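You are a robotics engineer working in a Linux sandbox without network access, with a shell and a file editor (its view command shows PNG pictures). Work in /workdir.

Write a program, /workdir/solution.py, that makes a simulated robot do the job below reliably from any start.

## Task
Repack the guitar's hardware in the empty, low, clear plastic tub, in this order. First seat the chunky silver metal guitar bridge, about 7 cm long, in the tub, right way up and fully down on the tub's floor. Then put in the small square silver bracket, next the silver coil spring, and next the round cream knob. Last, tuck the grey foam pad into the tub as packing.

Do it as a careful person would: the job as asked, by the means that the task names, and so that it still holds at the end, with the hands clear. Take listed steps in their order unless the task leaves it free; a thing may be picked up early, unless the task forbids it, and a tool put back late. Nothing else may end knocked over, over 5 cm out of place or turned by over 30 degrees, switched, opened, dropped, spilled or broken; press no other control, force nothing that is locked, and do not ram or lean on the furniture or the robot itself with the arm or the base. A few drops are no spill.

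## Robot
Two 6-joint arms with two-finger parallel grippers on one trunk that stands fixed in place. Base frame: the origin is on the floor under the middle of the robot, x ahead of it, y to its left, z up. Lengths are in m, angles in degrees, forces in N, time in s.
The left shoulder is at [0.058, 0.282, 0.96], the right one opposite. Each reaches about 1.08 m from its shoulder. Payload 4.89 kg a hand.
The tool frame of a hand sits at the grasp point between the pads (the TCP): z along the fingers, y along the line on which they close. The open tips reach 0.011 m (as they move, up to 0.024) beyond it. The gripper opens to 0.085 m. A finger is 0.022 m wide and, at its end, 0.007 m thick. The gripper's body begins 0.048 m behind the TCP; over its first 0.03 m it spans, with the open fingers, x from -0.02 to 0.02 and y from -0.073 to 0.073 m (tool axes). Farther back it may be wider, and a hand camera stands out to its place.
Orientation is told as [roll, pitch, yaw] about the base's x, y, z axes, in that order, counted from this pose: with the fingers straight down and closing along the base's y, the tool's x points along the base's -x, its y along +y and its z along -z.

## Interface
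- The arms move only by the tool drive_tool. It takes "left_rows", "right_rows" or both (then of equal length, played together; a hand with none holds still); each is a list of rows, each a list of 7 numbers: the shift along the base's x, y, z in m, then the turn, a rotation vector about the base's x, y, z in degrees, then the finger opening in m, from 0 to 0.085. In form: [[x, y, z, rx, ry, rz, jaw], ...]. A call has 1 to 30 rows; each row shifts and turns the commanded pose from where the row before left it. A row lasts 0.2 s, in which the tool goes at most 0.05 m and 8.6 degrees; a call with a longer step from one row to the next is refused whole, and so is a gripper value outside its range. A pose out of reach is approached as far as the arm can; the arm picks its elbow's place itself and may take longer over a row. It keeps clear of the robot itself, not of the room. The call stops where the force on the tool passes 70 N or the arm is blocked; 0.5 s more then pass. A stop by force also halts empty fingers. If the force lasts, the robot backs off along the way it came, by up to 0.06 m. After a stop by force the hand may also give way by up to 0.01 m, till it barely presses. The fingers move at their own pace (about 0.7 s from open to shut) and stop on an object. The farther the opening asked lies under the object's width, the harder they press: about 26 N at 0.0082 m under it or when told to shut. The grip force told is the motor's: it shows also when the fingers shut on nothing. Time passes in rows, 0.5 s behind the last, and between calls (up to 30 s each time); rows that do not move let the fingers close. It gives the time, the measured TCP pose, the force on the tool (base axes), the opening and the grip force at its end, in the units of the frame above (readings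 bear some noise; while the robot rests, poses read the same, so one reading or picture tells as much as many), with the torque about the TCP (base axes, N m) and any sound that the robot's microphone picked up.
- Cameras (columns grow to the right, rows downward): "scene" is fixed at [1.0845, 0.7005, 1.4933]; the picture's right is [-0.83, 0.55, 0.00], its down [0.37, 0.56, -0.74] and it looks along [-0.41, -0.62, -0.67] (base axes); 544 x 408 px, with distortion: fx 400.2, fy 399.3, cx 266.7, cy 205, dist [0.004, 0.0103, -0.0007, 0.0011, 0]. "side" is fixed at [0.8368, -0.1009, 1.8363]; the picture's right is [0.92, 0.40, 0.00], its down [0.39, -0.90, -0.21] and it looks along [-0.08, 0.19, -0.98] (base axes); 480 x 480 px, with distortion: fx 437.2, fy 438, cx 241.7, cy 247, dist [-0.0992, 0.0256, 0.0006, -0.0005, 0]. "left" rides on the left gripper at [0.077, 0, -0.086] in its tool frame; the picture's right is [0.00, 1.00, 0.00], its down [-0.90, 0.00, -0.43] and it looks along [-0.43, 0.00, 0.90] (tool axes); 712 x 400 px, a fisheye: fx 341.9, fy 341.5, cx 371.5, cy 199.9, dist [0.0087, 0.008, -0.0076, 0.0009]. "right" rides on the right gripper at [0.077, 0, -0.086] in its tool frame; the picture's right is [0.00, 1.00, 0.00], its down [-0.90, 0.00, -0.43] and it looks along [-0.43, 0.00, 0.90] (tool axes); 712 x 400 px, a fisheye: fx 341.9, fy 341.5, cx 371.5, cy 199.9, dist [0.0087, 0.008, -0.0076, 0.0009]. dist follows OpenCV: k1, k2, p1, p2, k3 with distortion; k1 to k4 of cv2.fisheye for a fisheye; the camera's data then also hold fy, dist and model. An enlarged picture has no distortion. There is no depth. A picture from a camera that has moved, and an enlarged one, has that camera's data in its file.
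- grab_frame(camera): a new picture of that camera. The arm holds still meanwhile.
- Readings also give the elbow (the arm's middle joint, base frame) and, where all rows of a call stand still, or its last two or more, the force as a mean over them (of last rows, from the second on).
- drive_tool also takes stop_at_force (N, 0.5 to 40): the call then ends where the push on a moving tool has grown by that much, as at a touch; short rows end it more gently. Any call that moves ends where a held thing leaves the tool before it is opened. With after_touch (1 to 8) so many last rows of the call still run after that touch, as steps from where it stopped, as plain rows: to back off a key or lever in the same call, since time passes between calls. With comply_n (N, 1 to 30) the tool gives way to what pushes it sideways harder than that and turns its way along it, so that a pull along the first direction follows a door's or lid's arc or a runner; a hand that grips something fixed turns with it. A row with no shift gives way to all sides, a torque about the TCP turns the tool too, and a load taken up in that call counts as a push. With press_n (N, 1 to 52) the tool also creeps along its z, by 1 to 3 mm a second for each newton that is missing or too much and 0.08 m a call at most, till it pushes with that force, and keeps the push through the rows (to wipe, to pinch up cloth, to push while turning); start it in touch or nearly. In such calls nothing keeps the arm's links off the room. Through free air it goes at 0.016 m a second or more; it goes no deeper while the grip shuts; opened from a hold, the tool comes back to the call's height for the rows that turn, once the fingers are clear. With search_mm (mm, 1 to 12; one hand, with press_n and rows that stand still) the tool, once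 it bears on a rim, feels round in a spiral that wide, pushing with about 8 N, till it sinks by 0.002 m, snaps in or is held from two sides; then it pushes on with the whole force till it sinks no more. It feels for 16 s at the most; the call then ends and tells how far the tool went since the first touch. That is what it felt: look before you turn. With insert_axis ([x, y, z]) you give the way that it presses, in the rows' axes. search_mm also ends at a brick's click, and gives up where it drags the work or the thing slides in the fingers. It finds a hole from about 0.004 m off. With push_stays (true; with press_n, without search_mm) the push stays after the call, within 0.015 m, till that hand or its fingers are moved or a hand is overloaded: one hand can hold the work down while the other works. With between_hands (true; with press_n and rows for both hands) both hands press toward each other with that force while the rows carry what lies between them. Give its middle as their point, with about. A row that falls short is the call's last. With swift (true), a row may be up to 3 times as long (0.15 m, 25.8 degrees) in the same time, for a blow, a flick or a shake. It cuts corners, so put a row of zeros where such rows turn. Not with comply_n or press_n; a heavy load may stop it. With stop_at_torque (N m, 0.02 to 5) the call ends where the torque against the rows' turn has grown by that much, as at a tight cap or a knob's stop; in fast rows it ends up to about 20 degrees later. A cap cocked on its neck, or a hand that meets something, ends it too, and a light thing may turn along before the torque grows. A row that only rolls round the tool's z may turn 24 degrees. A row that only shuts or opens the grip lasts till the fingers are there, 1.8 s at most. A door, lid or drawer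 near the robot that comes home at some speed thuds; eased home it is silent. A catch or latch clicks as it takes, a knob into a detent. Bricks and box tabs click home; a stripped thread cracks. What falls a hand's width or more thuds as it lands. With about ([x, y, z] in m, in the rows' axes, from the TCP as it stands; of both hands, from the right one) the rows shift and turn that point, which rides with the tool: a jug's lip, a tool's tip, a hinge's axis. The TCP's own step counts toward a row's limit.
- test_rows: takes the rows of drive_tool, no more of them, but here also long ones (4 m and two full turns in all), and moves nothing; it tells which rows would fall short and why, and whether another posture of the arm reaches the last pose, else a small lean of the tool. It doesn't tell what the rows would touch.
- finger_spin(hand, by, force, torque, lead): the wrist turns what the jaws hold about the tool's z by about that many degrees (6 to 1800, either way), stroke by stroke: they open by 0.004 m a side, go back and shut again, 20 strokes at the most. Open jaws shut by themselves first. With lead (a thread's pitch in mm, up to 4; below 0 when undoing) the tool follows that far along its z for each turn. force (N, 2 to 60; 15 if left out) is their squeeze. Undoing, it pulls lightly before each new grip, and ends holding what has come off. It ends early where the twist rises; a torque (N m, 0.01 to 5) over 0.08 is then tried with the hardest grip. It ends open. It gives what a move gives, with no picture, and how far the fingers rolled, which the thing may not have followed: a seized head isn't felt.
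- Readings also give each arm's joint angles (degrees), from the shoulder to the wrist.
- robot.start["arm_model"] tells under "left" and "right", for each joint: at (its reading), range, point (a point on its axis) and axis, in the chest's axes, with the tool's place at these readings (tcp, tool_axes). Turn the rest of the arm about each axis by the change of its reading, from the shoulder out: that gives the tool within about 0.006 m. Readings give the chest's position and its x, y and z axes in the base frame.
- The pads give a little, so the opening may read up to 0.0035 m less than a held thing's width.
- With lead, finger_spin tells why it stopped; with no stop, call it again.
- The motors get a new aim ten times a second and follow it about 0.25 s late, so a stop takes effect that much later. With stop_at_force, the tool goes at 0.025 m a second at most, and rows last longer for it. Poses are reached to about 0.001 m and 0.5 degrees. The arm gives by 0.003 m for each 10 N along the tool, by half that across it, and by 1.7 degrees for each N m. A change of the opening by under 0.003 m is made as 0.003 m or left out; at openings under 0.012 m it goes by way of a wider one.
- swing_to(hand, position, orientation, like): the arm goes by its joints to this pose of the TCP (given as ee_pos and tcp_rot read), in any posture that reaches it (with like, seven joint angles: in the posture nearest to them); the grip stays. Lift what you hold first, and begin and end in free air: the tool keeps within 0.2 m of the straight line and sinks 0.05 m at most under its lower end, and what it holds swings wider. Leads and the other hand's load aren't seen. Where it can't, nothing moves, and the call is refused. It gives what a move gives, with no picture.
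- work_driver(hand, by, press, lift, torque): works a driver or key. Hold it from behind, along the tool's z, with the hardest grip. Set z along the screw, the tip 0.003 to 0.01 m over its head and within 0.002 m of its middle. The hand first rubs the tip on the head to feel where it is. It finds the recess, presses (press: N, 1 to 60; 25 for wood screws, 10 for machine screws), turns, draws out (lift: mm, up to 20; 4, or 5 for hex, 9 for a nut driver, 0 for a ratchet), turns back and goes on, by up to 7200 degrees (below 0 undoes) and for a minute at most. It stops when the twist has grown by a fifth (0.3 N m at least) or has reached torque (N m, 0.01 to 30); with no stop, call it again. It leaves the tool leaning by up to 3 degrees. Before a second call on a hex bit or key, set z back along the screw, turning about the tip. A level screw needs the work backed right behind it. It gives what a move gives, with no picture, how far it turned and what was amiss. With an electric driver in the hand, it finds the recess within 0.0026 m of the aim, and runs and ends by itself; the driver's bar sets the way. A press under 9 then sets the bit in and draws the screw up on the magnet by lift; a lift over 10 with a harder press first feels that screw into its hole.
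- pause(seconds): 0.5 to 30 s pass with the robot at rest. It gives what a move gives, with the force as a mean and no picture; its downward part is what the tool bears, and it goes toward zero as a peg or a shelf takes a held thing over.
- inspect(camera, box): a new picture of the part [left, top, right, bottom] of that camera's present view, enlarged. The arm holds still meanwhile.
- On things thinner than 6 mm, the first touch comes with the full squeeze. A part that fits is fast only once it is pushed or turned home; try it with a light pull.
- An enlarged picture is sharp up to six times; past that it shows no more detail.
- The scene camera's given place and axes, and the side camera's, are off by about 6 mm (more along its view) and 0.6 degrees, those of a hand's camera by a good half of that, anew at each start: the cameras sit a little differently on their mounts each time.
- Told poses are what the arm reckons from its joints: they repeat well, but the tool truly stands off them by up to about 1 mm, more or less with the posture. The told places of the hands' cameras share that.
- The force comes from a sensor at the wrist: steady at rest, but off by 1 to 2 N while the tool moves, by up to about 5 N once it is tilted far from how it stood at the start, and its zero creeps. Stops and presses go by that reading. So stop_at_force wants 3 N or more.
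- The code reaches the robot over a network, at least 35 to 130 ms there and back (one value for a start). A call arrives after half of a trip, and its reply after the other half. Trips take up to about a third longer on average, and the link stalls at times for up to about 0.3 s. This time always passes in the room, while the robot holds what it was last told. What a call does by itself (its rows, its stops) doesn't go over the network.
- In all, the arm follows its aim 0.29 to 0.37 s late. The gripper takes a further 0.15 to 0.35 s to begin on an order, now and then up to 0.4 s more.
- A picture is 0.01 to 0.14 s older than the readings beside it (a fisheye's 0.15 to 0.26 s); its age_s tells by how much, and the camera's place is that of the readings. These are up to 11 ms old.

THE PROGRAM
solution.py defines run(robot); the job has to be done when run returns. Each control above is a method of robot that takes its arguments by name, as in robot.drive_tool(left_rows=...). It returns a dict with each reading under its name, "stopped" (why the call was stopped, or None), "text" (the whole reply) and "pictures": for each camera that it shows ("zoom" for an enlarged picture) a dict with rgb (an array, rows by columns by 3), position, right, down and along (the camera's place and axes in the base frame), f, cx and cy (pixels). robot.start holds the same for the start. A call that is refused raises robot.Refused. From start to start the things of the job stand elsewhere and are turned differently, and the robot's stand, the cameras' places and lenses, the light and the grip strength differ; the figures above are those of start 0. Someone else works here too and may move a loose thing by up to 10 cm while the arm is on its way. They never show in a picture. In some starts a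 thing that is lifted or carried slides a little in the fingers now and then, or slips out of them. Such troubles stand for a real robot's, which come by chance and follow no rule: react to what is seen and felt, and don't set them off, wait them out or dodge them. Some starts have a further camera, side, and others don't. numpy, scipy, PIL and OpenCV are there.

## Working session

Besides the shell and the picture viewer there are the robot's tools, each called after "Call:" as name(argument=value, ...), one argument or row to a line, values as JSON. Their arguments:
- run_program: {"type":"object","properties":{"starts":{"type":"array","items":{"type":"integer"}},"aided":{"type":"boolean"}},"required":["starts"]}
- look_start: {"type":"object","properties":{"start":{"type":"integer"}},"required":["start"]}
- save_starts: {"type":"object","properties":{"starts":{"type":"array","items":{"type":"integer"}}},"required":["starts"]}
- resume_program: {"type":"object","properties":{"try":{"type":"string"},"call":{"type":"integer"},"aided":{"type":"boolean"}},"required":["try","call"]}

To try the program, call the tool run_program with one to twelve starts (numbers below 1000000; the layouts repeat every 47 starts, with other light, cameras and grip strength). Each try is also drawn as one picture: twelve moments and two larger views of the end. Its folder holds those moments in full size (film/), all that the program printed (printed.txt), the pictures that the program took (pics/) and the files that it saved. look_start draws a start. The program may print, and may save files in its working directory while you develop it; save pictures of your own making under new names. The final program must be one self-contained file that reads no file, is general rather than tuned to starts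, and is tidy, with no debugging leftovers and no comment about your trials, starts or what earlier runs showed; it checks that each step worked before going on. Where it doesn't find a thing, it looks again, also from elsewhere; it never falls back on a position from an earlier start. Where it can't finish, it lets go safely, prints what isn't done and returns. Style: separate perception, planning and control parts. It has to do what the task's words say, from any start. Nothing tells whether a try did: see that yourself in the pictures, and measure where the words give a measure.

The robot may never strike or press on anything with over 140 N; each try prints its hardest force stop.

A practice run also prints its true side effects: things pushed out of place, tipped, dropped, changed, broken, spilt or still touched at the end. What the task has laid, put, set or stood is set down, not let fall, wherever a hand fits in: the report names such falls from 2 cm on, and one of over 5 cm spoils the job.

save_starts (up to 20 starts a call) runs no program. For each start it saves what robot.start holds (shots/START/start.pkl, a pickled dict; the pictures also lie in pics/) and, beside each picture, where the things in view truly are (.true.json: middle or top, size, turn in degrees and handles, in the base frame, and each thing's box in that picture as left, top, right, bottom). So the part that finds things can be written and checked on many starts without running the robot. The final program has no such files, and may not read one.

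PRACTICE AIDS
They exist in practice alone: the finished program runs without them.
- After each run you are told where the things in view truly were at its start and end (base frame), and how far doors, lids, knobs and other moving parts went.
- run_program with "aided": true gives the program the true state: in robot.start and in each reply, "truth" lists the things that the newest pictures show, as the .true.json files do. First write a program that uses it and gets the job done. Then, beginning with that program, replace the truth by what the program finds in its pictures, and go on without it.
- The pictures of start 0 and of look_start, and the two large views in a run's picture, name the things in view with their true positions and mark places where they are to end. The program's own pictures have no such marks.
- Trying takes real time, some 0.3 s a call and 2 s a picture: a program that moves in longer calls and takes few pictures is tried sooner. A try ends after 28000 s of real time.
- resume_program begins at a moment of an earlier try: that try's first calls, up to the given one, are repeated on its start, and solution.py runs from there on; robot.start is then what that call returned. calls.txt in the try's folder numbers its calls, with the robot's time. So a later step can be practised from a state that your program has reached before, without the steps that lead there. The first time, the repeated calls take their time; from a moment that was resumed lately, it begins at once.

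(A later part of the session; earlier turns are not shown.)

```bash
cd /workdir; cat src/20_see.py
```

```text
# ======================================================================================
# Perception
# ======================================================================================

FAINT = 0.04   # a change of log brightness per pixel below which an edge hardly counts


def unit(vectors):
    return vectors / np.maximum(np.linalg.norm(vectors, axis=-1, keepdims=True), 1e-12)


def sample(image, pixels):
    """The image's values at pixels given as rows by columns by 2; zero outside it."""
    return cv2.remap(image, np.clip(pixels, -9, 9999).astype(np.float32), None, cv2.INTER_LINEAR)


class View:
    """A picture with its camera, whose x points to the right, y down and z along its view."""

    def __init__(self, rgb, pose, lens, clear=None):
        self.rgb, self.pose, self.lens = rgb.astype(np.float32), pose, lens
        self.clear = np.ones(rgb.shape[:2], np.float32) if clear is None else clear

    @classmethod
    def of(cls, picture, mount=np.eye(4)):
        pose = shift(*picture["position"])
        pose[:3, :3] = Rotation.from_matrix(np.array([picture["right"], picture["down"], picture["along"]]).T).as_matrix()
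        return cls(picture["rgb"], pose @ mount, picture)

    @property
    def place(self):
        return self.pose[:3, 3]

    def project(self, points):
        x, y, z = np.moveaxis((points - self.place) @ self.pose[:3, :3], -1, 0)
        x, y = x / np.maximum(z, 1e-3), y / np.maximum(z, 1e-3)
        r2, k = np.maximum(x * x + y * y, 1e-12), self.lens.get("dist")
        if self.lens.get("model") == "fisheye":
            angle = np.arctan(np.sqrt(r2))
            gain = angle * np.polyval([*k[::-1], 1], angle ** 2) / np.sqrt(r2)
            x, y = x * gain, y * gain
        elif k is not None:
            gain = np.polyval([k[4], k[1], k[0], 1], np.minimum(r2, 1.5))
            x, y = x * gain + 2 * k[2] * x * y + k[3] * (r2 + 2 * x * x), y * gain + 2 * k[3] * x * y + k[2] * (r2 + 2 * y * y)
        return np.stack([self.lens["f"] * x + self.lens["cx"], self.lens.get("fy", self.lens["f"]) * y + self.lens["cy"]], -1)

    def pixel_size(self, point):
        """The length that one pixel covers at a point."""
        return (point - self.place) @ self.pose[:3, 2] / self.lens["f"] if "model" not in self.lens \
            else np.linalg.norm(point - self.place) / self.lens["f"]

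    def shows(self, points):
        return sample(self.clear, self.project(points)[None])[0] > 0.99

    def hide(self, points):
        """Leaves out what lies behind the hull of the points."""
        hull = cv2.convexHull(np.rint(np.clip(self.project(points), -5000, 5000)).astype(np.int32))
        cv2.fillConvexPoly(self.clear, hull, 0)

    def redrawn(self, middle, half, cell, axes):
        """The surroundings of a point as the camera would see them if it were turned to these axes."""
        nx, ny = np.broadcast_to(np.ceil(np.divide(half, cell)).astype(int), 2)
        grid = np.stack(np.meshgrid(np.arange(-nx, nx + 1), np.arange(-ny, ny + 1)), -1)
        pixels = self.project(middle + cell * grid @ axes[:3, :2].T)
        smooth = cv2.GaussianBlur(self.rgb, None, max(0.35 * cell / self.pixel_size(middle), 0.1))
        x, y, z = (middle - self.place) @ axes[:3, :3] / cell
        return View(sample(smooth, pixels), shift(*self.place) @ axes, {"f": z, "cx": nx - x, "cy": ny - y}, sample(self.clear, pixels))

    def from_above(self, middle, half, cell):
        return self.redrawn(middle, half, cell, turn("x", 180))

    def facing(self, middle, half, cell):
        x, y, z = middle - self.place
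        return self.redrawn(middle, half, cell, turn("z", np.degrees(np.arctan2(y, x))) @ turn("y", np.degrees(np.arctan2(np.hypot(x, y), z))))

    @cached_property
    def slopes(self):
        """The gradient of the log brightness."""
        shade = cv2.GaussianBlur(np.log(self.rgb.mean(-1) + 10), None, 0.7)
        slopes = np.dstack([cv2.Sobel(shade, cv2.CV_32F, *order, scale=1 / 8) for order in ((1, 0), (0, 1))])
        return slopes * (cv2.erode(self.clear, np.ones((5, 5))) > 0.99)[..., None]

    @cached_property
    def edges(self):
        """The gradient, at about unit length wherever there is a clear edge."""
        return self.slopes / np.sqrt(np.sum(self.slopes ** 2, -1, keepdims=True) + FAINT ** 2)


class Outline:
    """The edges by which a shape is known: lines, each with its bright side on its left as one looks at it.

    A line with a radius stands for the right-hand side of a round rod along it.
    """

    def __init__(self, *lines):
        lines = [line if isinstance(line, tuple) else (line, 0.0) for line in lines]
        self.points = np.vstack([(line[1:] + line[:-1]) / 2 for line, _ in lines])
        self.tangents = np.vstack([unit(np.diff(line, axis=0)) for line, _ in lines])
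        self.radii = np.concatenate([np.full(len(line) - 1, radius) for line, radius in lines])
        self.parts = np.concatenate([np.full(len(line) - 1, i) for i, (line, _) in enumerate(lines)])

    def trace(self, view, pose):
        """Where the edges lie in a view, and the directions toward their bright sides."""
        points, tangents = move_points(pose, self.points), self.tangents @ np.swapaxes(pose[..., :3, :3], -1, -2)
        points = points - self.radii[:, None] * unit(np.cross(view.place - points, tangents))
        pixels = view.project(points)
        along = unit(view.project(points + 0.1 * MM * tangents) - pixels)
        return pixels, along[..., ::-1] * [1, -1]

    def best_of(self, view, poses):
        """The one of the poses at which the outline best follows the picture's edges."""
        pixels, normals = self.trace(view, poses)
        return poses[np.sum(sample(view.edges, pixels) * normals, (1, 2)).argmax()]

    def probe(self, view, pose, reach):
        """For each point: how far off, in pixels, the best edge within reach lies, and how clear it is."""
        pixels, normals = self.trace(view, pose)
        steps = np.arange(-np.ceil(reach) - 1, np.ceil(reach) + 1.1, 0.5)
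        found = sample(view.slopes, pixels[:, None] + steps[:, None] * normals[:, None])
        slope = np.sum(found * normals[:, None], -1)
        clarity = np.maximum(slope, 0) ** 3 / (np.sum(found ** 2, -1) + FAINT ** 2) ** 1.5
        before, here, after = slope[:, :-2], slope[:, 1:-1], slope[:, 2:]
        merit = ((here > before) & (here >= after)) * clarity[:, 1:-1] * np.exp(-0.5 * (steps[1:-1] / reach) ** 2)
        rows, best = np.arange(len(pixels)), merit.argmax(1)
        between = (after - before)[rows, best] / np.maximum(2 * (2 * here - before - after)[rows, best], 1e-6)
        return steps[best + 1] + 0.5 * np.clip(between, -0.5, 0.5), np.where(merit.any(1), clarity[rows, best + 1], 0)

    def fit(self, view, pose, free, reaches=(4, 3, 2, 1.5)):
        """Moves the pose until the outline lies on the picture's edges.

        The rows of free are the ways in which it may move: a shift and a rotation vector, in its own frame.
        """
        for reach in reaches:
            pixels, normals = self.trace(view, pose)
            offsets, clarity = self.probe(view, pose, reach)
            effects = np.stack([np.sum((self.trace(view, pose @ nudge(way[:3], way[3:]))[0] - pixels) * normals, -1)
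                                for way in free], -1)
            amounts = np.zeros(len(free))
            for spread in (reach, reach / 2, reach / 3, reach / 3):
                weighted = effects.T * clarity / (1 + ((effects @ amounts - offsets) / spread) ** 2)
                amounts = np.linalg.solve(weighted @ effects + 0.05 * np.eye(len(free)), weighted @ offsets)
            way = amounts @ free
            pose = pose @ nudge(way[:3], way[3:])
        return pose

    def score(self, view, pose, reach=1.5):
        """How much of the outline shows as an edge, from 0 to 1; what is hidden counts little."""
        offsets, clarity = self.probe(view, pose, reach)
        clear = sample(view.clear, self.trace(view, pose)[0][None])[0] > 0.99
        return np.sum(clarity * (np.abs(offsets) < reach)) / (clear.sum() + 0.15 * (~clear).sum())

    def search(self, view, pose, yaws, count):
        """The best places for the outline in a view from above: (pose, score) pairs, level with the given pose."""
        top = pose[:3, 3] + [0, 0, np.median(move_points(pose, self.points)[:, 2]) - pose[2, 3]]
        cell, origin = view.pixel_size(top), view.project(top)
        traces = [self.trace(view, shift(*pose[:3, 3]) @ turn("z", yaw) @ shift(*-pose[:3, 3]) @ pose) for yaw in yaws]
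        half = int(max(np.abs(pixels - origin).max() for pixels, _ in traces)) + 2
        edges = cv2.copyMakeBorder(view.edges, half, half, half, half, cv2.BORDER_CONSTANT)
        scores = []
        for pixels, normals in traces:
            stencil = np.zeros((2 * half + 1, 2 * half + 1, 2), np.float32)
            np.add.at(stencil, tuple(np.rint(pixels - origin + half).astype(int).T[::-1]), normals / len(normals))
            scores.append(cv2.matchTemplate(edges, stencil, cv2.TM_CCORR))
        best, which = np.max(scores, 0), np.argmax(scores, 0)
        rows, columns = np.nonzero(best == ndimage.maximum_filter(best, max(half // 2, 3)))
        hits = []
        for i in np.argsort(-best[rows, columns])[:count]:
            place = pose[:3, 3] + [cell * (columns[i] - origin[0]), cell * (origin[1] - rows[i]), 0]
            hits.append((shift(*place) @ turn("z", yaws[which[rows[i], columns[i]]]) @ shift(*-pose[:3, 3]) @ pose,
                         best[rows[i], columns[i]]))
        return hits


WAYS = np.diag([MM, MM, MM, 1, 1, 1])
SLIDING, SHIFTING, LEVEL = WAYS[[0, 1, 5]], WAYS[:3], WAYS[[0, 1, 2, 5]]


def circle(x, y, z, radius, spacing):
    """Points on a level circle, anticlockwise."""
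    angles = np.linspace(0, 2 * np.pi, max(int(2 * np.pi * radius / spacing), 8) + 1)
    return np.stack([x + radius * np.cos(angles), y + radius * np.sin(angles), z + 0 * angles], -1)


def finger_outline(opening):
    """The dark pads and their lighter side faces, as the hand's camera sees them."""
    pieces = [[(-11, 0.4, 34), (-11, 0.4, 3)], [(-8, 0.4, -0.4), (8, 0.4, -0.4)], [(11, 1.7, 2), (11, 1.7, 35)],
              [(11, 7, 35), (11, 7, 10)], [(11, 2, 37.4), (11, 6.5, 37.4)]]
    lines = [polyline([(x, opening / 2 / MM + y, tip_reach(opening) / MM - s) for x, y, s in piece], 1) * MM for piece in pieces]
    return Outline(*lines, *(line[::-1] * [1, -1, 1] for line in lines))


def calibrate_mount(picture, tool, opening):
    """How a hand's camera truly sits against its told place, from where its picture shows the fingers."""
    view, outline = View.of(picture), finger_outline(opening)
    offsets = np.array(list(product(range(-9, 10), range(-9, 10), range(-14, 15, 2)))) * MM @ view.pose[:3, :3].T
    seen = outline.fit(view, outline.best_of(view, shift(*offsets.T) @ tool), SHIFTING)
    if outline.score(view, seen) < 0.55:
        return np.eye(4)
    return np.linalg.inv(view.pose) @ tool @ np.linalg.inv(seen) @ view.pose


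def outline_of(name, size):
    """The edges of a thing as it lies, seen from above."""
    length, width, height = size
    if name == "tub":
        outer = rounded_rectangle(105.9 * MM, 92.4 * MM, 19.9 * MM, 47.5 * MM, 2 * MM)
        inner = rounded_rectangle(98.9 * MM, 85.3 * MM, 17.6 * MM, 47.5 * MM, 2 * MM)
        return Outline((outer, 0.8 * MM), (inner[::-1], 0.5 * MM))
    if name == "bridge":
        x, y, z = length / 2, width / 2, PLATE_TOP + 0.5 * MM
        sides = [[(-x, y - 5 * MM, z), (-x, -y, z)], [(-x, -y, z), (x, -y, z)], [(x, -y, z), (x, y - 5 * MM, z)],
                 [(x, y, height - 0.5 * MM), (-x, y, height - 0.5 * MM)]]
        holes = np.vstack([circle(10.75 * MM * i, -9 * MM, z, 1.75 * MM, MM)[::-1] for i in np.arange(-2.5, 3)])
        return Outline(*(polyline(side, 1.5 * MM) for side in sides), *np.split(holes, 6))
    if name == "bracket":
        return Outline(rounded_rectangle(length, width, 2.7 * MM, height, MM), circle(0, 0, height, 3.5 * MM, 0.7 * MM)[::-1])
    if name == "knob":
        return Outline(circle(0, 0, height, 12.1 * MM, 1.2 * MM), circle(0, 0, height, 8.7 * MM, 1.2 * MM)[::-1],
                       circle(0, 0, height - MM, 4.35 * MM, 1.2 * MM), circle(0, 0, height - MM, 2.7 * MM, 1.2 * MM)[::-1])
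    if name == "spring":
        axis = polyline([(-length / 2, 0, height / 2), (length / 2, 0, height / 2)], 1.2 * MM)
        end = polyline([(length / 2, -2 * MM, height / 2), (length / 2, 2 * MM, height / 2)], 0.8 * MM)
        return Outline((axis, 3.3 * MM), (axis[::-1], 3.3 * MM), (end, MM), (end * [-1, -1, 1], MM))
    return Outline(rounded_rectangle(length, width, 1.7 * MM, height, 1.5 * MM))


# For each thing: the size of a pixel at which it is best measured, the turn after which it looks the same,
# and the score from which a fit is believed.
DETAIL = {"tub": 0.6 * MM, "bridge": 0.5 * MM, "bracket": 0.4 * MM, "spring": 1.0 * MM, "knob": 0.4 * MM, "pad": 0.9 * MM}
SYMMETRY = {"tub": 180, "bridge": 360, "bracket": 180, "spring": 180, "knob": 0, "pad": 180}
SURE = {"tub": 0.5, "bridge": 0.65, "bracket": 0.72, "spring": 0.55, "knob": 0.6, "pad": 0.68}


def spot(view, thing, half, count):
    """Rough places, best first, where a view may show the thing, within a rectangle round its present pose."""
    outline = outline_of(thing.name, thing.size)
    top = thing.place + [0, 0, np.median(outline.points[:, 2])]
    cell = max(2 * DETAIL[thing.name], 0.75 * view.pixel_size(top))
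    above = view.from_above(top, np.add(half, 0.6 * thing.size[0]), cell)
    steps = max(int(np.radians(SYMMETRY[thing.name]) * thing.size[0] / (4 * cell)), 1)
    yaws = np.linspace(-0.5, 0.5, steps, endpoint=False) * SYMMETRY[thing.name]
    return [replace(thing, pose=pose, score=score) for pose, score in outline.search(above, thing.pose, yaws, count)]


def shows_coils(view, spring):
    """Whether the brightness along a spring's back rises and falls at the pitch of its coils."""
    x, y = np.meshgrid(np.linspace(-16, 16, 160), (-1.5, 0, 1.5))
    pixels = view.project(move_points(spring.pose, np.stack([x, y, 0 * x + 6], -1) * MM))
    shade = np.log(sample(view.rgb, pixels).mean(-1) + 10)
    waves = np.abs(np.fft.rfft((shade - shade.mean(1, keepdims=True)) * np.hanning(160))).mean(0) / 40
    return waves[18:25].max() > 0.02


def is_blue_grey(view, pad):
    """Whether the top is just a shade bluer than the bench round it, as the foam is."""
    top = move_points(pad.pose, circle(0, 0, pad.size[2], 8 * MM, MM))
    ring = move_points(pad.pose, circle(0, 0, 0, 0.7 * pad.size[0] + 12 * MM, 5 * MM))
    colours = [np.log(sample(view.rgb, view.project(points)[None])[0][view.shows(points)] + 10) for points in (top, ring)]
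    if not all(map(len, colours)):
        return False
    red, green, blue = np.subtract(*(np.median(colour - colour.mean(1, keepdims=True), 0) for colour in colours))
    return -0.01 < blue - red < 0.18 and abs(green) < 0.035


def measure(view, thing, free=SLIDING):
    """The thing moved to where its outline fits the view, with the fit's score."""
    outline, pixel = outline_of(thing.name, thing.size), view.pixel_size(thing.middle)
    cell = max(DETAIL[thing.name], 0.75 * pixel)
    free = free if SYMMETRY[thing.name] else free[free[:, 5] == 0]
    close = view.facing(thing.middle, 0.75 * thing.size[0] + 8 * MM, cell)
    pose = outline.fit(close, thing.pose, free)
    hops = np.array(list(product(range(-6, 7), repeat=2))) * 1.3 * cell
    pose = outline.fit(close, outline.best_of(close, pose @ shift(*hops.T)), free, reaches=(2.5, 2, 1.5))
    thing = replace(thing, pose=pose, score=outline.score(close, pose))
    if thing.name == "spring" and pixel < 0.3 * MM and not shows_coils(view, thing) \
            or thing.name == "pad" and not is_blue_grey(view, thing):
        thing.score /= 2
    return thing


def recognise(view, guesses, half, free=SLIDING):
    """The best fit within a distance of any of the guesses, or None if that is not the thing."""
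    fits = [measure(view, hit, free) for guess in guesses for hit in spot(view, guess, half, 3)]
    best = max(fits, key=lambda fit: fit.score)
    return best if best.score > SURE[best.name] else None


WORK_MIDDLE, WORK_HALF = np.array([0.88, 0.0, BENCH_Z]), np.array([0.26, 0.62])


class BareBench:
    """Where a view shows the bench's top with nothing on it."""

    CELL = 2.5 * MM

    def __init__(self, view):
        self.above = view.from_above(WORK_MIDDLE, WORK_HALF + 0.05, self.CELL)
        shade = cv2.GaussianBlur(np.log(self.above.rgb + 10), None, 1.2)
        tint = shade - shade.mean(-1, keepdims=True)
        core = self._disc(WORK_MIDDLE, (0.08, 0.35)) & (self.above.clear > 0.99)
        plain = np.linalg.norm(tint - np.median(tint[core], 0), axis=-1) < 0.07 if core.any() else core
        plain &= (np.linalg.norm(self.above.slopes, axis=-1) < 0.045) & (self.above.clear > 0.99)
        patches, _ = ndimage.label(ndimage.binary_opening(plain, iterations=2))
        self.mask = (patches > 0) & (patches == np.bincount(patches[core & (patches > 0)], minlength=1).argmax())
        if self.mask.any():  # whatever looks like bench beyond its front edge is not
            self.mask[:, :int(np.median(self.mask.argmax(1)[self.mask.any(1)]))] = False

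    def _disc(self, middle, half):
        rows, columns = np.indices(self.above.clear.shape)
        (column, row), (rx, ry) = self.above.project(middle), np.broadcast_to(half, 2) / self.CELL
        return np.hypot((columns - column) / rx, (rows - row) / ry) < 1

    def share_round(self, thing, radius):
        """How much of the bench is bare within a radius of a thing's place."""
        disc = self._disc(np.append(thing.place[:2], BENCH_Z), radius)
        return self.mask[disc].sum() / max(disc.sum(), 1)

    def clear_away(self, thing):
        self.mask |= self._disc(np.append(thing.place[:2], BENCH_Z), 0.6 * thing.size[0] + thing.size[2] / 2 + 10 * MM)

    def room_at(self, x, y):
        """The distance from each point to the nearest that is not bare."""
        room = (ndimage.distance_transform_edt(self.mask) * self.CELL).astype(np.float32)
        return sample(room, self.above.project(np.stack([x, y, 0 * x + BENCH_Z], -1))[None])[0]


def hide_gripper(view, tool, opening):
    points = gripper_points(opening)
    _, y, z = points.T
    knuckle = tip_reach(opening) - 38 * MM
    for side, (low, high) in product((1, -1), ((knuckle, 1), (-0.075, knuckle + 4 * MM))):
        view.hide(move_points(tool, points[(side * y >= 0) & (z > low) & (z < high)]))


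def hide_thing(view, thing):
    view.hide(move_points(thing.pose, np.array(list(product((-0.55, 0.55), (-0.55, 0.55), (0, 1)))) * thing.size))


def unseen(name):
    return Thing(name, shift(*WORK_MIDDLE), SIZE[name], score=0)


def on_bench(thing):
    """The thing lying level on the bench under its present place."""
    return replace(thing, pose=shift(*thing.place[:2], BENCH_Z) @ turn("z", yaw_of(thing.pose)))


def ways_to_lie(thing):
    """The thing on the bench; the pad also on its other faces."""
    length, width, height = SIZE[thing.name]
    sizes = [(length, width, height)] + [(length, height, width), (width, height, length)] * (thing.name == "pad")
    return [replace(on_bench(thing), size=size) for size in sizes]


def bridge_in_tub(view, bridge, tub):
    """The bridge as a view shows it in the tub, with its true height and tilt, or None."""
    guesses = [replace(bridge, pose=shift(*tub.place[:2], BENCH_Z + TUB_FLOOR + z) @ turn("z", yaw_of(tub.pose)) @ turn("y", pitch))
               for z, pitch in ((0, 0), (8 * MM, -14), (8 * MM, 14))]
    for some in (guesses[:1], guesses[1:]):
        found = recognise(view, some, 0.03, WAYS)
        if found and is_in_tub(found.middle, tub):
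            return found
    return None


def is_seated(bridge):
    return tilt_of(bridge.pose) < 3 and bridge.place[2] < BENCH_Z + TUB_FLOOR + 3.5 * MM


def offset_in(views, things):
    """By how much the views, on the whole, show the things beside their known places."""
    offsets = [hit.place - thing.place for view in views for thing in things if view.shows(thing.middle[None])[0]
               for hit in spot(view, thing, 0.045, 1) if hit.score > SURE[thing.name] + 0.05]
    return np.median(offsets, 0) if offsets else np.zeros(3)


class Eyes:
    """All looking. Fixed cameras find things; a hand's camera measures them."""

    def __init__(self, robot):
        self.robot, start = robot, robot.start
        self.pictures = dict(start["pictures"])
        self.fixed = [camera for camera in ("side", "scene") if camera in self.pictures]
        self.mounts = {camera: np.eye(4) for camera in self.fixed}
        self.in_tool = {}
        self.free = None   # the part of the bench that was bare at first, or held only the job's things
        self.misses = []   # things that a close look did not find where they were thought to be
        for hand in SIDE:
            tool = tool_in(start, hand)
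            self.mounts[hand] = calibrate_mount(self.pictures[hand], tool, start[hand + "_grip_width"])
            self.in_tool[hand] = np.linalg.inv(tool) @ View.of(self.pictures[hand]).pose

    def _view(self, camera, picture, arm=None):
        view = View.of(picture, self.mounts[camera])
        if arm:
            hide_gripper(view, arm.pose, arm.width)
        return view

    def whole(self, camera, arm=None):
        self.pictures[camera] = self.robot.grab_frame(camera=camera)["pictures"][camera]
        return self._view(camera, self.pictures[camera], arm)

    def enlarged(self, camera, middle, radius, arm=None):
        """A view of the surroundings of a point, or None if they are out of the camera's sight."""
        view = self._view(camera, self.pictures[camera])
        if arm:
            view.pose = arm.pose @ self.in_tool[camera] @ self.mounts[camera]
        pixel, reach = view.project(middle), radius / view.pixel_size(middle)
        box = np.clip([pixel - reach, pixel + reach], 0, np.subtract(view.clear.shape[::-1], 1)).astype(int)
        if (box[1] - box[0]).min() < max(0.7 * reach, 12):
            return None
        return self._view(camera, self.robot.inspect(camera=camera, box=box.ravel().tolist())["pictures"]["zoom"], arm)

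    def _trust(self, thing):
        """Less than one at places that something else takes up, or where the thing has been sought in vain."""
        taken = self.free and thing.name != "tub" and self.free.share_round(thing, 12 * MM) < 0.4
        return 0.8 ** (bool(taken) + any(miss.name == thing.name and np.linalg.norm(miss.place - thing.place) < 0.02 for miss in self.misses))

    def _believes(self, thing):
        return thing and thing.score * max(self._trust(thing), 0.8) > SURE[thing.name]

    def _search(self, camera, view, sought, known, arm=None):
        """Tries the likeliest places in a whole view, each in an enlarged picture."""
        name, bare = sought.name, BareBench(view)
        guesses = ways_to_lie(replace(sought, pose=shift(*WORK_MIDDLE) @ turn("z", yaw_of(sought.pose))))
        hits = [hit for guess in guesses for hit in spot(view, guess, WORK_HALF, 8)
                if all(np.linalg.norm(hit.place - other.place) > 0.3 * other.size[1] + 5 * MM for other in known)]
        merits = np.array([hit.score * min(0.5 + 3 * bare.share_round(hit, hit.size[0] / 2 + 15 * MM), 1) for hit in hits])
        for i in np.argsort(-merits * [self._trust(hit) for hit in hits])[:3]:
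            if merits[i] < 0.65 * SURE[name] or name == "spring" and merits[i] < 0.8 * hits[i].score:
                continue
            zoom = self.enlarged(camera, hits[i].middle, hits[i].size[0] / 2 + 0.04, arm)
            thing = zoom and recognise(zoom, [hits[i]], 0.015, LEVEL if name == "tub" else SLIDING)
            if self._believes(thing):
                return replace(thing, pose=shift(*hits[i].place) @ turn("z", yaw_of(thing.pose)))
        return None

    def survey(self):
        """The things that the first fixed camera shows; the hands' cameras then set all fixed ones right."""
        views = {camera: self._view(camera, picture) for camera, picture in self.pictures.items()}
        things = []
        for name in ("tub", "bridge", "knob", "bracket", "pad", "spring"):
            things += filter(None, [self._search(self.fixed[0], views[self.fixed[0]], unseen(name), things)])
        offset = offset_in([views[hand] for hand in SIDE], things)
        things = [replace(thing, pose=shift(*offset) @ thing.pose) for thing in things]
        for camera in self.fixed:
            self.mounts[camera] = shift(*-offset_in([views[camera]], things) @ views[camera].pose[:3, :3])
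        self.free = BareBench(self._view(self.fixed[0], self.pictures[self.fixed[0]]))
        for thing in things:
            self.free.clear_away(thing)
        return {name: unseen(name) for name in SIZE} | {thing.name: thing for thing in things}

    def find(self, sought, known):
        """Looks for a thing on the bench with each fixed camera in turn."""
        return next(filter(None, (self._search(camera, self.whole(camera), sought, known) for camera in self.fixed)), None)

    def scan(self, arm, sought, known):
        """Looks for a thing on the bench with a hand's camera."""
        return self._search(arm.hand, self.whole(arm.hand, arm), sought, known, arm)

    def bare_bench(self):
        return BareBench(self.whole(self.fixed[0]))

    def look_closely(self, arm, thing):
        """The thing measured from the hand, at its expected place or within a good hand's width, and that view."""
        guesses, free = ways_to_lie(thing), LEVEL if thing.name == "tub" else SLIDING
        for widely in (False, True):
            if widely:
                wide = self.whole(arm.hand, arm)
                guesses = [max((hit for guess in guesses for hit in spot(wide, guess, 0.13, 4)), key=lambda hit: hit.score * self._trust(hit))]
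            view = self.enlarged(arm.hand, guesses[0].middle, thing.size[0] / 2 + 0.03, arm)
            if view and arm.held:
                hide_thing(view, arm.in_hand)
            found = view and recognise(view, guesses, 0.025, free)
            if self._believes(found):
                return on_bench(found), view
        self.misses.append(thing)
        return None, None
```

```bash
cd /workdir; cat src/30_plan.py
```

```text
# ======================================================================================
# Planning
# ======================================================================================

ARM_BASE = np.array([0.06, 0.42, 0.96])  # the left arm's; the right one mirrors it
ARM_OFFSET, WRIST_LINK, HAND_LENGTH = 0.134, 0.1, 0.242
MAX_STRETCH, EASY_STRETCH = 0.810, 0.795  # from the shoulder to the first wrist joint
MAX_ROLL = 160
HOVER = 0.06                             # about how far over a grip or a release the hand pauses to look
CARRY_Z = BENCH_Z + SIZE["tub"][2] + 8 * MM   # what is held stays this high: just over the rim
TRAVEL_Z = BENCH_Z + SIZE["tub"][2] + 18 * MM  # and the empty hand this high
LEANS = np.arange(-45, 46, 5)            # of the tool about its closing line
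RELAY_COST, BLOCKED_COST = 14, 40


def wrist_of(hand, tool):
    """The arm's stretch, and the direction of its last link, with the tool at a pose."""
    axis = tool[..., :3, 2]
    wrist = tool[..., :3, 3] - HAND_LENGTH * axis - ARM_BASE * [1, SIDE[hand], 1]
    radius = np.hypot(wrist[..., 0], wrist[..., 1])
    heading = np.arctan2(wrist[..., 1], wrist[..., 0]) + SIDE[hand] * np.arcsin(ARM_OFFSET / radius)
    across = np.stack([-np.sin(heading), np.cos(heading), 0 * heading], -1)
    link = np.cross(axis, across)
    link /= np.linalg.norm(link, axis=-1, keepdims=True)
    return np.linalg.norm(wrist - WRIST_LINK * link + SIDE[hand] * ARM_OFFSET * across, axis=-1), link


def roll_of(hand, tool):
    """The angle of the arm's last joint."""
    _, link = wrist_of(hand, tool)
    return np.degrees(np.arctan2(-np.sum(tool[..., :3, 1] * link, -1), -np.sum(tool[..., :3, 0] * link, -1)))


def tool_pose(hand, position, axis, roll):
    """The tool's pose from its position, the direction of its fingers and the last joint's angle."""
    tool = shift(*position)
    tool[:3, 2] = axis / np.linalg.norm(axis)
    tool[:3, 0] = -wrist_of(hand, tool)[1]
    tool[:3, 1] = np.cross(tool[:3, 2], tool[:3, 0])
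    return tool @ turn("z", -roll)


def reach_cost(hand, tool):
    """Infinite where the arm cannot work at this pose and hover over it."""
    stretch = np.maximum(wrist_of(hand, tool)[0], wrist_of(hand, shift(z=HOVER) @ tool)[0])
    roll = np.abs(roll_of(hand, tool))
    cost = np.maximum(stretch - EASY_STRETCH, 0) / (10 * MM) + roll / 180
    return np.where((stretch < MAX_STRETCH) & (roll < MAX_ROLL), cost, np.inf)


class Relief:
    """Heights of the known things over a piece of the bench, each grown sideways by a margin."""

    def __init__(self, things, around, radius, margin, cell=MM):
        self.corner, self.cell = np.asarray(around[:2]) - radius, cell
        steps = np.arange(0, 2 * radius, cell)
        grid = np.stack(np.meshgrid(steps, steps, indexing="ij"), -1) + self.corner
        self.heights = np.full(grid.shape[:2], BENCH_Z)
        for thing in things:
            if np.abs(thing.place[:2] - around[:2]).max() < radius + thing.size[0]:
                x, y = np.moveaxis((grid - thing.place[:2]) @ turn("z", yaw_of(thing.pose))[:2, :2], -1, 0)
                self.heights = np.maximum(self.heights, thing.place[2] + self._top(thing, x, y, margin))

    @staticmethod
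    def _top(thing, x, y, margin):
        length, width, top = thing.size
        radius = {"tub": 18 * MM, "knob": width / 2}.get(thing.name, 0)
        if thing.name == "tub":
            up_the_wall = np.maximum(outside_by(x, y, *TUB_INSIDE, TUB_CORNER) + margin, 0) / TUB_TAPER
            top = np.minimum(TUB_FLOOR + up_the_wall, top)
        elif thing.name == "bridge":
            top = np.where(y > LIP_Y - LIP_THICKNESS / 2 - margin, top, PLATE_TOP)
        return np.where(outside_by(x, y, length, width, radius) < margin, top, -1.0)

    def lift(self, poses, points):
        """How far each pose must rise for its points to clear everything; below zero, how far it may sink."""
        lifts = np.empty(len(poses))
        for i in range(0, len(poses), 1000):
            world = move_points(poses[i:i + 1000], points)
            cells = np.clip(np.rint((world[..., :2] - self.corner) / self.cell), 0, len(self.heights) - 1).astype(int)
            lifts[i:i + 1000] = (self.heights[cells[..., 0], cells[..., 1]] - world[..., 2]).max(-1)
        return lifts


@dataclass
class Grip:
    """A way to hold a thing."""
    tool: np.ndarray       # the tool's pose in the thing's frame
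    width: float
    side: float            # yaw of the closing line from the thing's y
    tips: float            # height of the lowest finger corner over the thing's underside
    cost: float
    release: float         # the opening that lets go


@dataclass
class Pick:
    hand: str
    thing: Thing
    grip: Grip
    tool: np.ndarray
    opening: float
    cost: float


@dataclass
class Drop:
    """Where the tool lets go, where the thing then comes to rest, and how far it falls."""
    tool: np.ndarray
    rest: np.ndarray
    fall: float
    cost: float


@dataclass
class Transfer:
    pick: Pick
    drop: Drop
    cost: float


def grips_for(thing):
    length, width, height = thing.size
    # Each face pair: closing yaw, width, y of its middle, heights that the pads touch, tip height, cost.
    faces = {
        "bridge": [(side, width, 0, (BLOCK[2], PLATE_TOP), tips, cost) for side in (0, 180) for tips, cost in ((6 * MM, 0), (8.5 * MM, 1))]
        + [(side, length, 0, (BLOCK[2], PLATE_TOP), 5 * MM, 4) for side in (90, 270)]
        + [(side, LIP_THICKNESS, LIP_Y, (PLATE_TOP, height), PLATE_TOP + 0.6 * MM, 12) for side in (0, 180)],
        "bracket": [(0, width, 0, (0, height), 0.6 * MM, 0), (90, length, 0, (0, height), 0.6 * MM, 0.5)],
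        "spring": [(0, width, 0, (3 * MM, 5 * MM), 0.6 * MM, 0), (90, length, 0, (2 * MM, 6 * MM), 0.6 * MM, 3)],
        "knob": [(0, width, 0, (0.6 * height, height), 3 * MM, 0)],
        "pad": [(side, gap, 0, (0, height), height - depth, cost + extra) for side, gap, cost in ((0, width, 0), (90, length, 6))
                for depth, extra in ((17 * MM, 0), (13 * MM, 1))],
    }[thing.name]
    grips = []
    for (side, gap, y, (low, high), tips, cost), lean in product(faces, LEANS):
        leaning = turn("y", -lean) @ FINGERS_DOWN
        pad = np.array([(x, 0, tip_reach(gap) - s) for x in np.linspace(-11, 11, 45) * MM for s in np.arange(60) * MM / 2])
        pad = move_points(leaning, pad)
        rise = tips - (6 * MM * np.sin(np.radians(abs(lean))) if thing.name == "bridge" and gap == width else 0) - pad[:, 2].min()
        touching = pad[(pad[:, 2] + rise > low) & (pad[:, 2] + rise < high)]
        cost += abs(lean) / (6 if high - tips < 6 * MM else 10) + max(abs(lean) - 40, 0) / 2
        release = max(gap + (8 if thing.name == "pad" else 5) * MM, 13 * MM)
        near_end = 0.3 * length * np.sign(leaning[0, 2])  # a grip there reaches farther
        for x, extra in [(0, 0)] + [(near_end, 8)] * int(abs(lean) >= 35 and side % 180 == 0 and length > 30 * MM):
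            tool = shift(y=y) @ turn("z", side) @ shift(-x - touching[:, 0].mean(), 0, rise) @ leaning
            grips.append(Grip(tool, gap, side, rise + pad[:, 2].min(), cost + extra, release))
    return grips


def plan_picks(thing, others):
    """For each hand and grip, the best way to take the thing from where it lies."""
    spins = {"bridge": [0], "knob": range(0, 360, 15)}.get(thing.name, [0, 180])
    poses = thing.pose @ turn("z", np.array(spins))
    reliefs = [Relief(things, thing.place, 0.16, margin) for things, margin in (([], 0), (others, MM), (others, 6 * MM))]
    picks = []
    for grip in grips_for(thing):
        tools = poses @ grip.tool
        options = []
        for spare, price in ((14 * MM, 0), (8 * MM, 2)):
            opening = np.clip(grip.width + spare, 14 * MM, WIDE_OPEN)
            grounded, blocked, tight = (relief.lift(tools, gripper_points(opening)) > 0 for relief in reliefs)
            options.append((opening, np.where(grounded, np.inf, price + BLOCKED_COST * blocked + 3 * tight)))
        for hand in SIDE:
            costs = np.array([cost for _, cost in options]) + reach_cost(hand, tools) + grip.cost
            option, spin = np.unravel_index(costs.argmin(), costs.shape)
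            if np.isfinite(costs.min()):
                picks.append(Pick(hand, replace(thing, pose=poses[spin]), grip, tools[spin], options[option][0], costs.min()))
    return picks


def seats_in_tub(name, tub, bridge, end):
    """Resting poses in the tub, with their costs.

    The bridge stands in the middle. The bracket and the knob lie on one end of its plate, the spring
    beside it, and the pad on the rest of the plate, where it stays under the rim.
    """
    if name == "bridge":
        frame = tub.pose @ shift(z=TUB_FLOOR)
        rows = [(0, y, 0, half + yaw, abs(yaw) / 8 + abs(y) / 3)
                for y in (-6, -3, 0, 3, 6) for half in (0, 180) for yaw in range(-24, 25, 6)]
    else:
        frame, plate = bridge.pose, PLATE_TOP / MM
        if name == "bracket":
            rows = [(end * x, y, plate, yaw, (27 - x) / 4 + abs((yaw + 45) % 90 - 45) / 30)
                    for x in (27, 24, 20, 10) for y in (-2, -7) for yaw in range(0, 360, 15)]
        elif name == "spring":
            rows = [(x, y, 0, half + yaw, abs(x) / 20 + abs(yaw) / 15 + (23 - abs(y)) / 2)
                    for x in (-12, 0, 12) for y in (-23, -21, 21, 23) for half in (0, 180) for yaw in (-8, 0, 8)]
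            rows += [(x, y, plate, half + yaw, 14 + abs(yaw) / 15 + (9 - y) / 6)
                     for x in (-12, 0, 12) for y in (9, 3, -3) for half in (0, 180) for yaw in (-15, 0, 15)]
        elif name == "knob":
            rows = [(end * x, y, plate, yaw, (31 - x) / 1.2 + abs(y + 2) / 8)
                    for x in (31, 29, 26, 22, 10) for y in (-2, -8) for yaw in range(0, 360, 15)]
        else:
            rows = [(-end * x, y, plate, half + yaw, (12 - x) / 2 + abs(y + 4) / 2 + abs(yaw) / 8)
                    for x in (12, 9, 5, 0) for y in (-7, -4, -1) for half in (0, 180) for yaw in (-16, -8, 0, 8, 16)]
    x, y, z, yaw, cost = np.array(rows, float).T
    return frame @ shift(x * MM, y * MM, z * MM) @ turn("z", yaw), cost


class Seating:
    """Finds the best way to set a held thing down on one of some seats."""

    def __init__(self, thing, seats, costs, others, tips=(0,)):
        self.thing, self.seats, self.costs, self.tips = thing, seats, costs, np.array(tips)
        around = seats[:, :3, 3].mean(0)
        radius = np.abs(seats[:, :2, 3] - around[:2]).max() + 0.12
        self.tight, self.roomy = (Relief(others, around, radius, margin) for margin in (0.5 * MM, 3 * MM))

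    def best(self, hand, grip, limit=np.inf):
        """The cheapest drop with this hand and grip, or None if there is none under the limit."""
        seat, tip = (index.ravel() for index in np.indices((len(self.seats), len(self.tips))))
        middle = shift(z=self.thing.size[2] / 2)
        tipped = middle @ turn("z", grip.side) @ turn("x", self.tips) @ turn("z", -grip.side) @ np.linalg.inv(middle)
        held = self.seats[seat] @ tipped[tip]
        cost = self.costs[seat] + np.abs(self.tips[tip]) / (8 if self.thing.name == "spring" and grip.side == 0 else 3)
        keep = np.flatnonzero(cost + reach_cost(hand, held @ grip.tool) < limit)
        if not len(keep):
            return None
        seat, held, cost = seat[keep], held[keep], cost[keep]
        own = underside_points(self.thing)
        points = np.vstack([own, move_points(grip.tool, gripper_points(grip.release))])
        fall, roomy_fall = (np.maximum(relief.lift(held, points), 0) for relief in (self.tight, self.roomy))
        tools = shift(z=fall) @ held @ grip.tool
        per_mm = 1.0 if self.thing.name == "bridge" else 0.35
        cost = cost + reach_cost(hand, tools) + (per_mm * fall + 0.25 * (roomy_fall - fall)) / MM
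        cost += np.maximum(fall - 16 * MM, 0) / (0.4 * MM)
        i = cost.argmin()
        return Drop(tools[i], self.seats[seat[i]], fall[i], cost[i]) if cost[i] < limit else None


def tub_seating(thing, tub, packed, end):
    seats, costs = seats_in_tub(thing.name, tub, packed.get("bridge"), end)
    return Seating(thing, seats, costs, [tub, *packed.values()], tips=(0, -5, 5, -10, 10, -16, 16, -24, 24))


def best_transfer(picks, seating, limit=np.inf):
    """The cheapest pair of a pick and a drop, or None."""
    best = None
    for pick in sorted(picks, key=lambda pick: pick.cost):
        drop = seating.best(pick.hand, pick.grip, limit - pick.cost) if pick.cost < limit else None
        if drop:
            limit = pick.cost + drop.cost
            best = Transfer(pick, drop, limit)
    return best


def best_drop_anyhow(thing, seating):
    """The cheapest transfer if the thing could be taken with either hand and any grip."""
    return best_transfer([Pick(hand, thing, grip, grip.tool, 0, grip.cost) for hand in SIDE for grip in grips_for(thing)], seating)


def lifted_to(tool, points, height):
    """The tool moved up or down until the lowest of the points, given in its frame, is at this height."""
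    return shift(z=height - move_points(tool, points)[:, 2].min()) @ tool


def within_reach(hand, tool):
    """The pose itself, or else leaned outward until the arm reaches it."""
    position, axis, roll = tool[:3, 3], tool[:3, 2], roll_of(hand, tool)
    outward = np.append(position[:2] - ARM_BASE[:2] * [1, SIDE[hand]], 0)
    for push in np.arange(0, 1.2, 0.03):
        tool = tool_pose(hand, position, axis + push * outward / np.linalg.norm(outward), roll)
        if wrist_of(hand, tool)[0] < MAX_STRETCH + 2 * MM:
            break
    return tool


def plan_route(hand, start, goal, points, height):
    """Poses that lead up, across and down, with the points over a height and the wrist within its range."""
    rolls = roll_of(hand, start), roll_of(hand, goal)
    offset, rotation = step_between(start, goal)
    count = int(max(np.linalg.norm(offset) / 0.03, abs(rolls[1] - rolls[0]) / 7, np.linalg.norm(rotation) / 7)) + 2
    route = []
    for t in np.linspace(0, 1, count):
        tool = tool_pose(hand, start[:3, 3] + t * offset, (1 - t) * start[:3, 2] + t * goal[:3, 2],
                         (1 - t) * rolls[0] + t * rolls[1])
        for _ in range(2):
            tool = within_reach(hand, max(tool, lifted_to(tool, points, height), key=lambda pose: pose[2, 3]))
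        route.append(tool)
    return route + [goal]


def relay_seating(thing, hand, others, bare, toward):
    """Seats on bare bench from which the given hand takes the thing with ease."""
    x, y = (a.ravel() for a in np.meshgrid(np.arange(0.6, 1.0, 0.015), np.arange(-0.3, 0.3, 0.015)))
    room = bare.room_at(x, y)
    for other in others:
        room = np.minimum(room, np.hypot(x - other.place[0], y - other.place[1]) - other.size[0] * 0.55)
    upright = shift(x, y, BENCH_Z + 0.08) @ FINGERS_DOWN
    strain = sum(np.maximum(wrist_of(h, upright)[0] - EASY_STRETCH, 0) * (2 if h == hand else 1) for h in SIDE)
    cost = strain / (20 * MM) + np.maximum(thing.size[0] / 2 + 0.05 - room, 0) / (4 * MM)
    cost += np.hypot(x - toward[0], y - toward[1]) / 0.1 + np.hypot(x - thing.place[0], y - thing.place[1]) / 0.2
    spots = np.argsort(cost)[:8]
    spot, yaw = (a.ravel() for a in np.meshgrid(spots, np.arange(0, 360, 15)))
    # Lengthwise away from the other arm, it can be gripped with a lean toward that arm.
    base = ARM_BASE * [1, SIDE[hand], 1]
    askew = np.abs(np.sin(np.radians(yaw) - np.arctan2(y[spot] - base[1], x[spot] - base[0])))
    return Seating(thing, shift(x[spot], y[spot], BENCH_Z) @ turn("z", yaw), cost[spot] + 2 * askew, others)


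def pick_cost(thing, others):
    return min((pick.cost for pick in plan_picks(thing, others)), default=np.inf)


def choose_shove(tub, thing, loose, shoved):
    """Toward which wall and how far to draw the tub so that a thing comes free, while the tub stays near its place."""
    def cost(option):
        wall, distance = option
        offset = (tub.pose @ turn("z", 90 * wall))[:3, 0] * distance
        moved = replace(tub, pose=shift(*offset) @ tub.pose)
        bumps = any(np.linalg.norm(other.place - moved.place) < min(np.linalg.norm(other.place - tub.place), 0.055 + other.size[0] / 2)
                    for other in loose)
        astray = max(np.linalg.norm(shoved + offset) - 0.043, 0)
        return pick_cost(thing, [moved, *loose]) + 10 * bumps + (distance + offset[0] + 8 * astray) / (8 * MM)
    return min(product(range(4), (0.018, 0.028, 0.04)), key=cost)


def plan_shove(hand, tub, wall, distance):
    """The two poses between which the shut fingers draw the tub along by the inside of a wall."""
    frame = tub.pose @ turn("z", 90 * wall)
    tools = frame @ shift(z=0.036) @ turn("z", np.array([0, 180])) @ FINGERS_DOWN @ shift(z=-tip_reach(0))
    tool = within_reach(hand, tools[np.abs(roll_of(hand, tools)).argmin()])
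    points = move_points(np.linalg.inv(frame) @ tool, gripper_points(0))
    x, _, z = points[points[:, 2] < tub.size[2]].T
    play = np.min(TUB_INSIDE[wall % 2] / 2 + TUB_TAPER * (z - TUB_FLOOR) - x)
    return tool, within_reach(hand, shift(*frame[:3, 0] * (play + distance)) @ tool)


def plan_tuck(hand, tool, tub, pad):
    """The tool with its shut fingers in the tub, deeper than the pad's top and over everything else."""
    offset = (pad.place - tub.place)[:2]
    x, y = tub.place[:2] + offset * min(1, 8 * MM / max(np.linalg.norm(offset), MM))
    tool = within_reach(hand, tool_pose(hand, (x, y, BENCH_Z + 0.06), np.array([0, 0, -1.0]), roll_of(hand, tool)))
    tips = move_points(tool, [0, 0, tip_reach(0)])
    return within_reach(hand, lifted_to(shift(x - tips[0], y - tips[1]) @ tool, gripper_points(0), BENCH_Z + 0.034))


def lookout(hand, x, y, height):
    """A pose from which the hand's camera sees the bench round a point."""
    return within_reach(hand, tool_pose(hand, (x, y, BENCH_Z + height), np.array([0, 0, -1.0]), 0))
```

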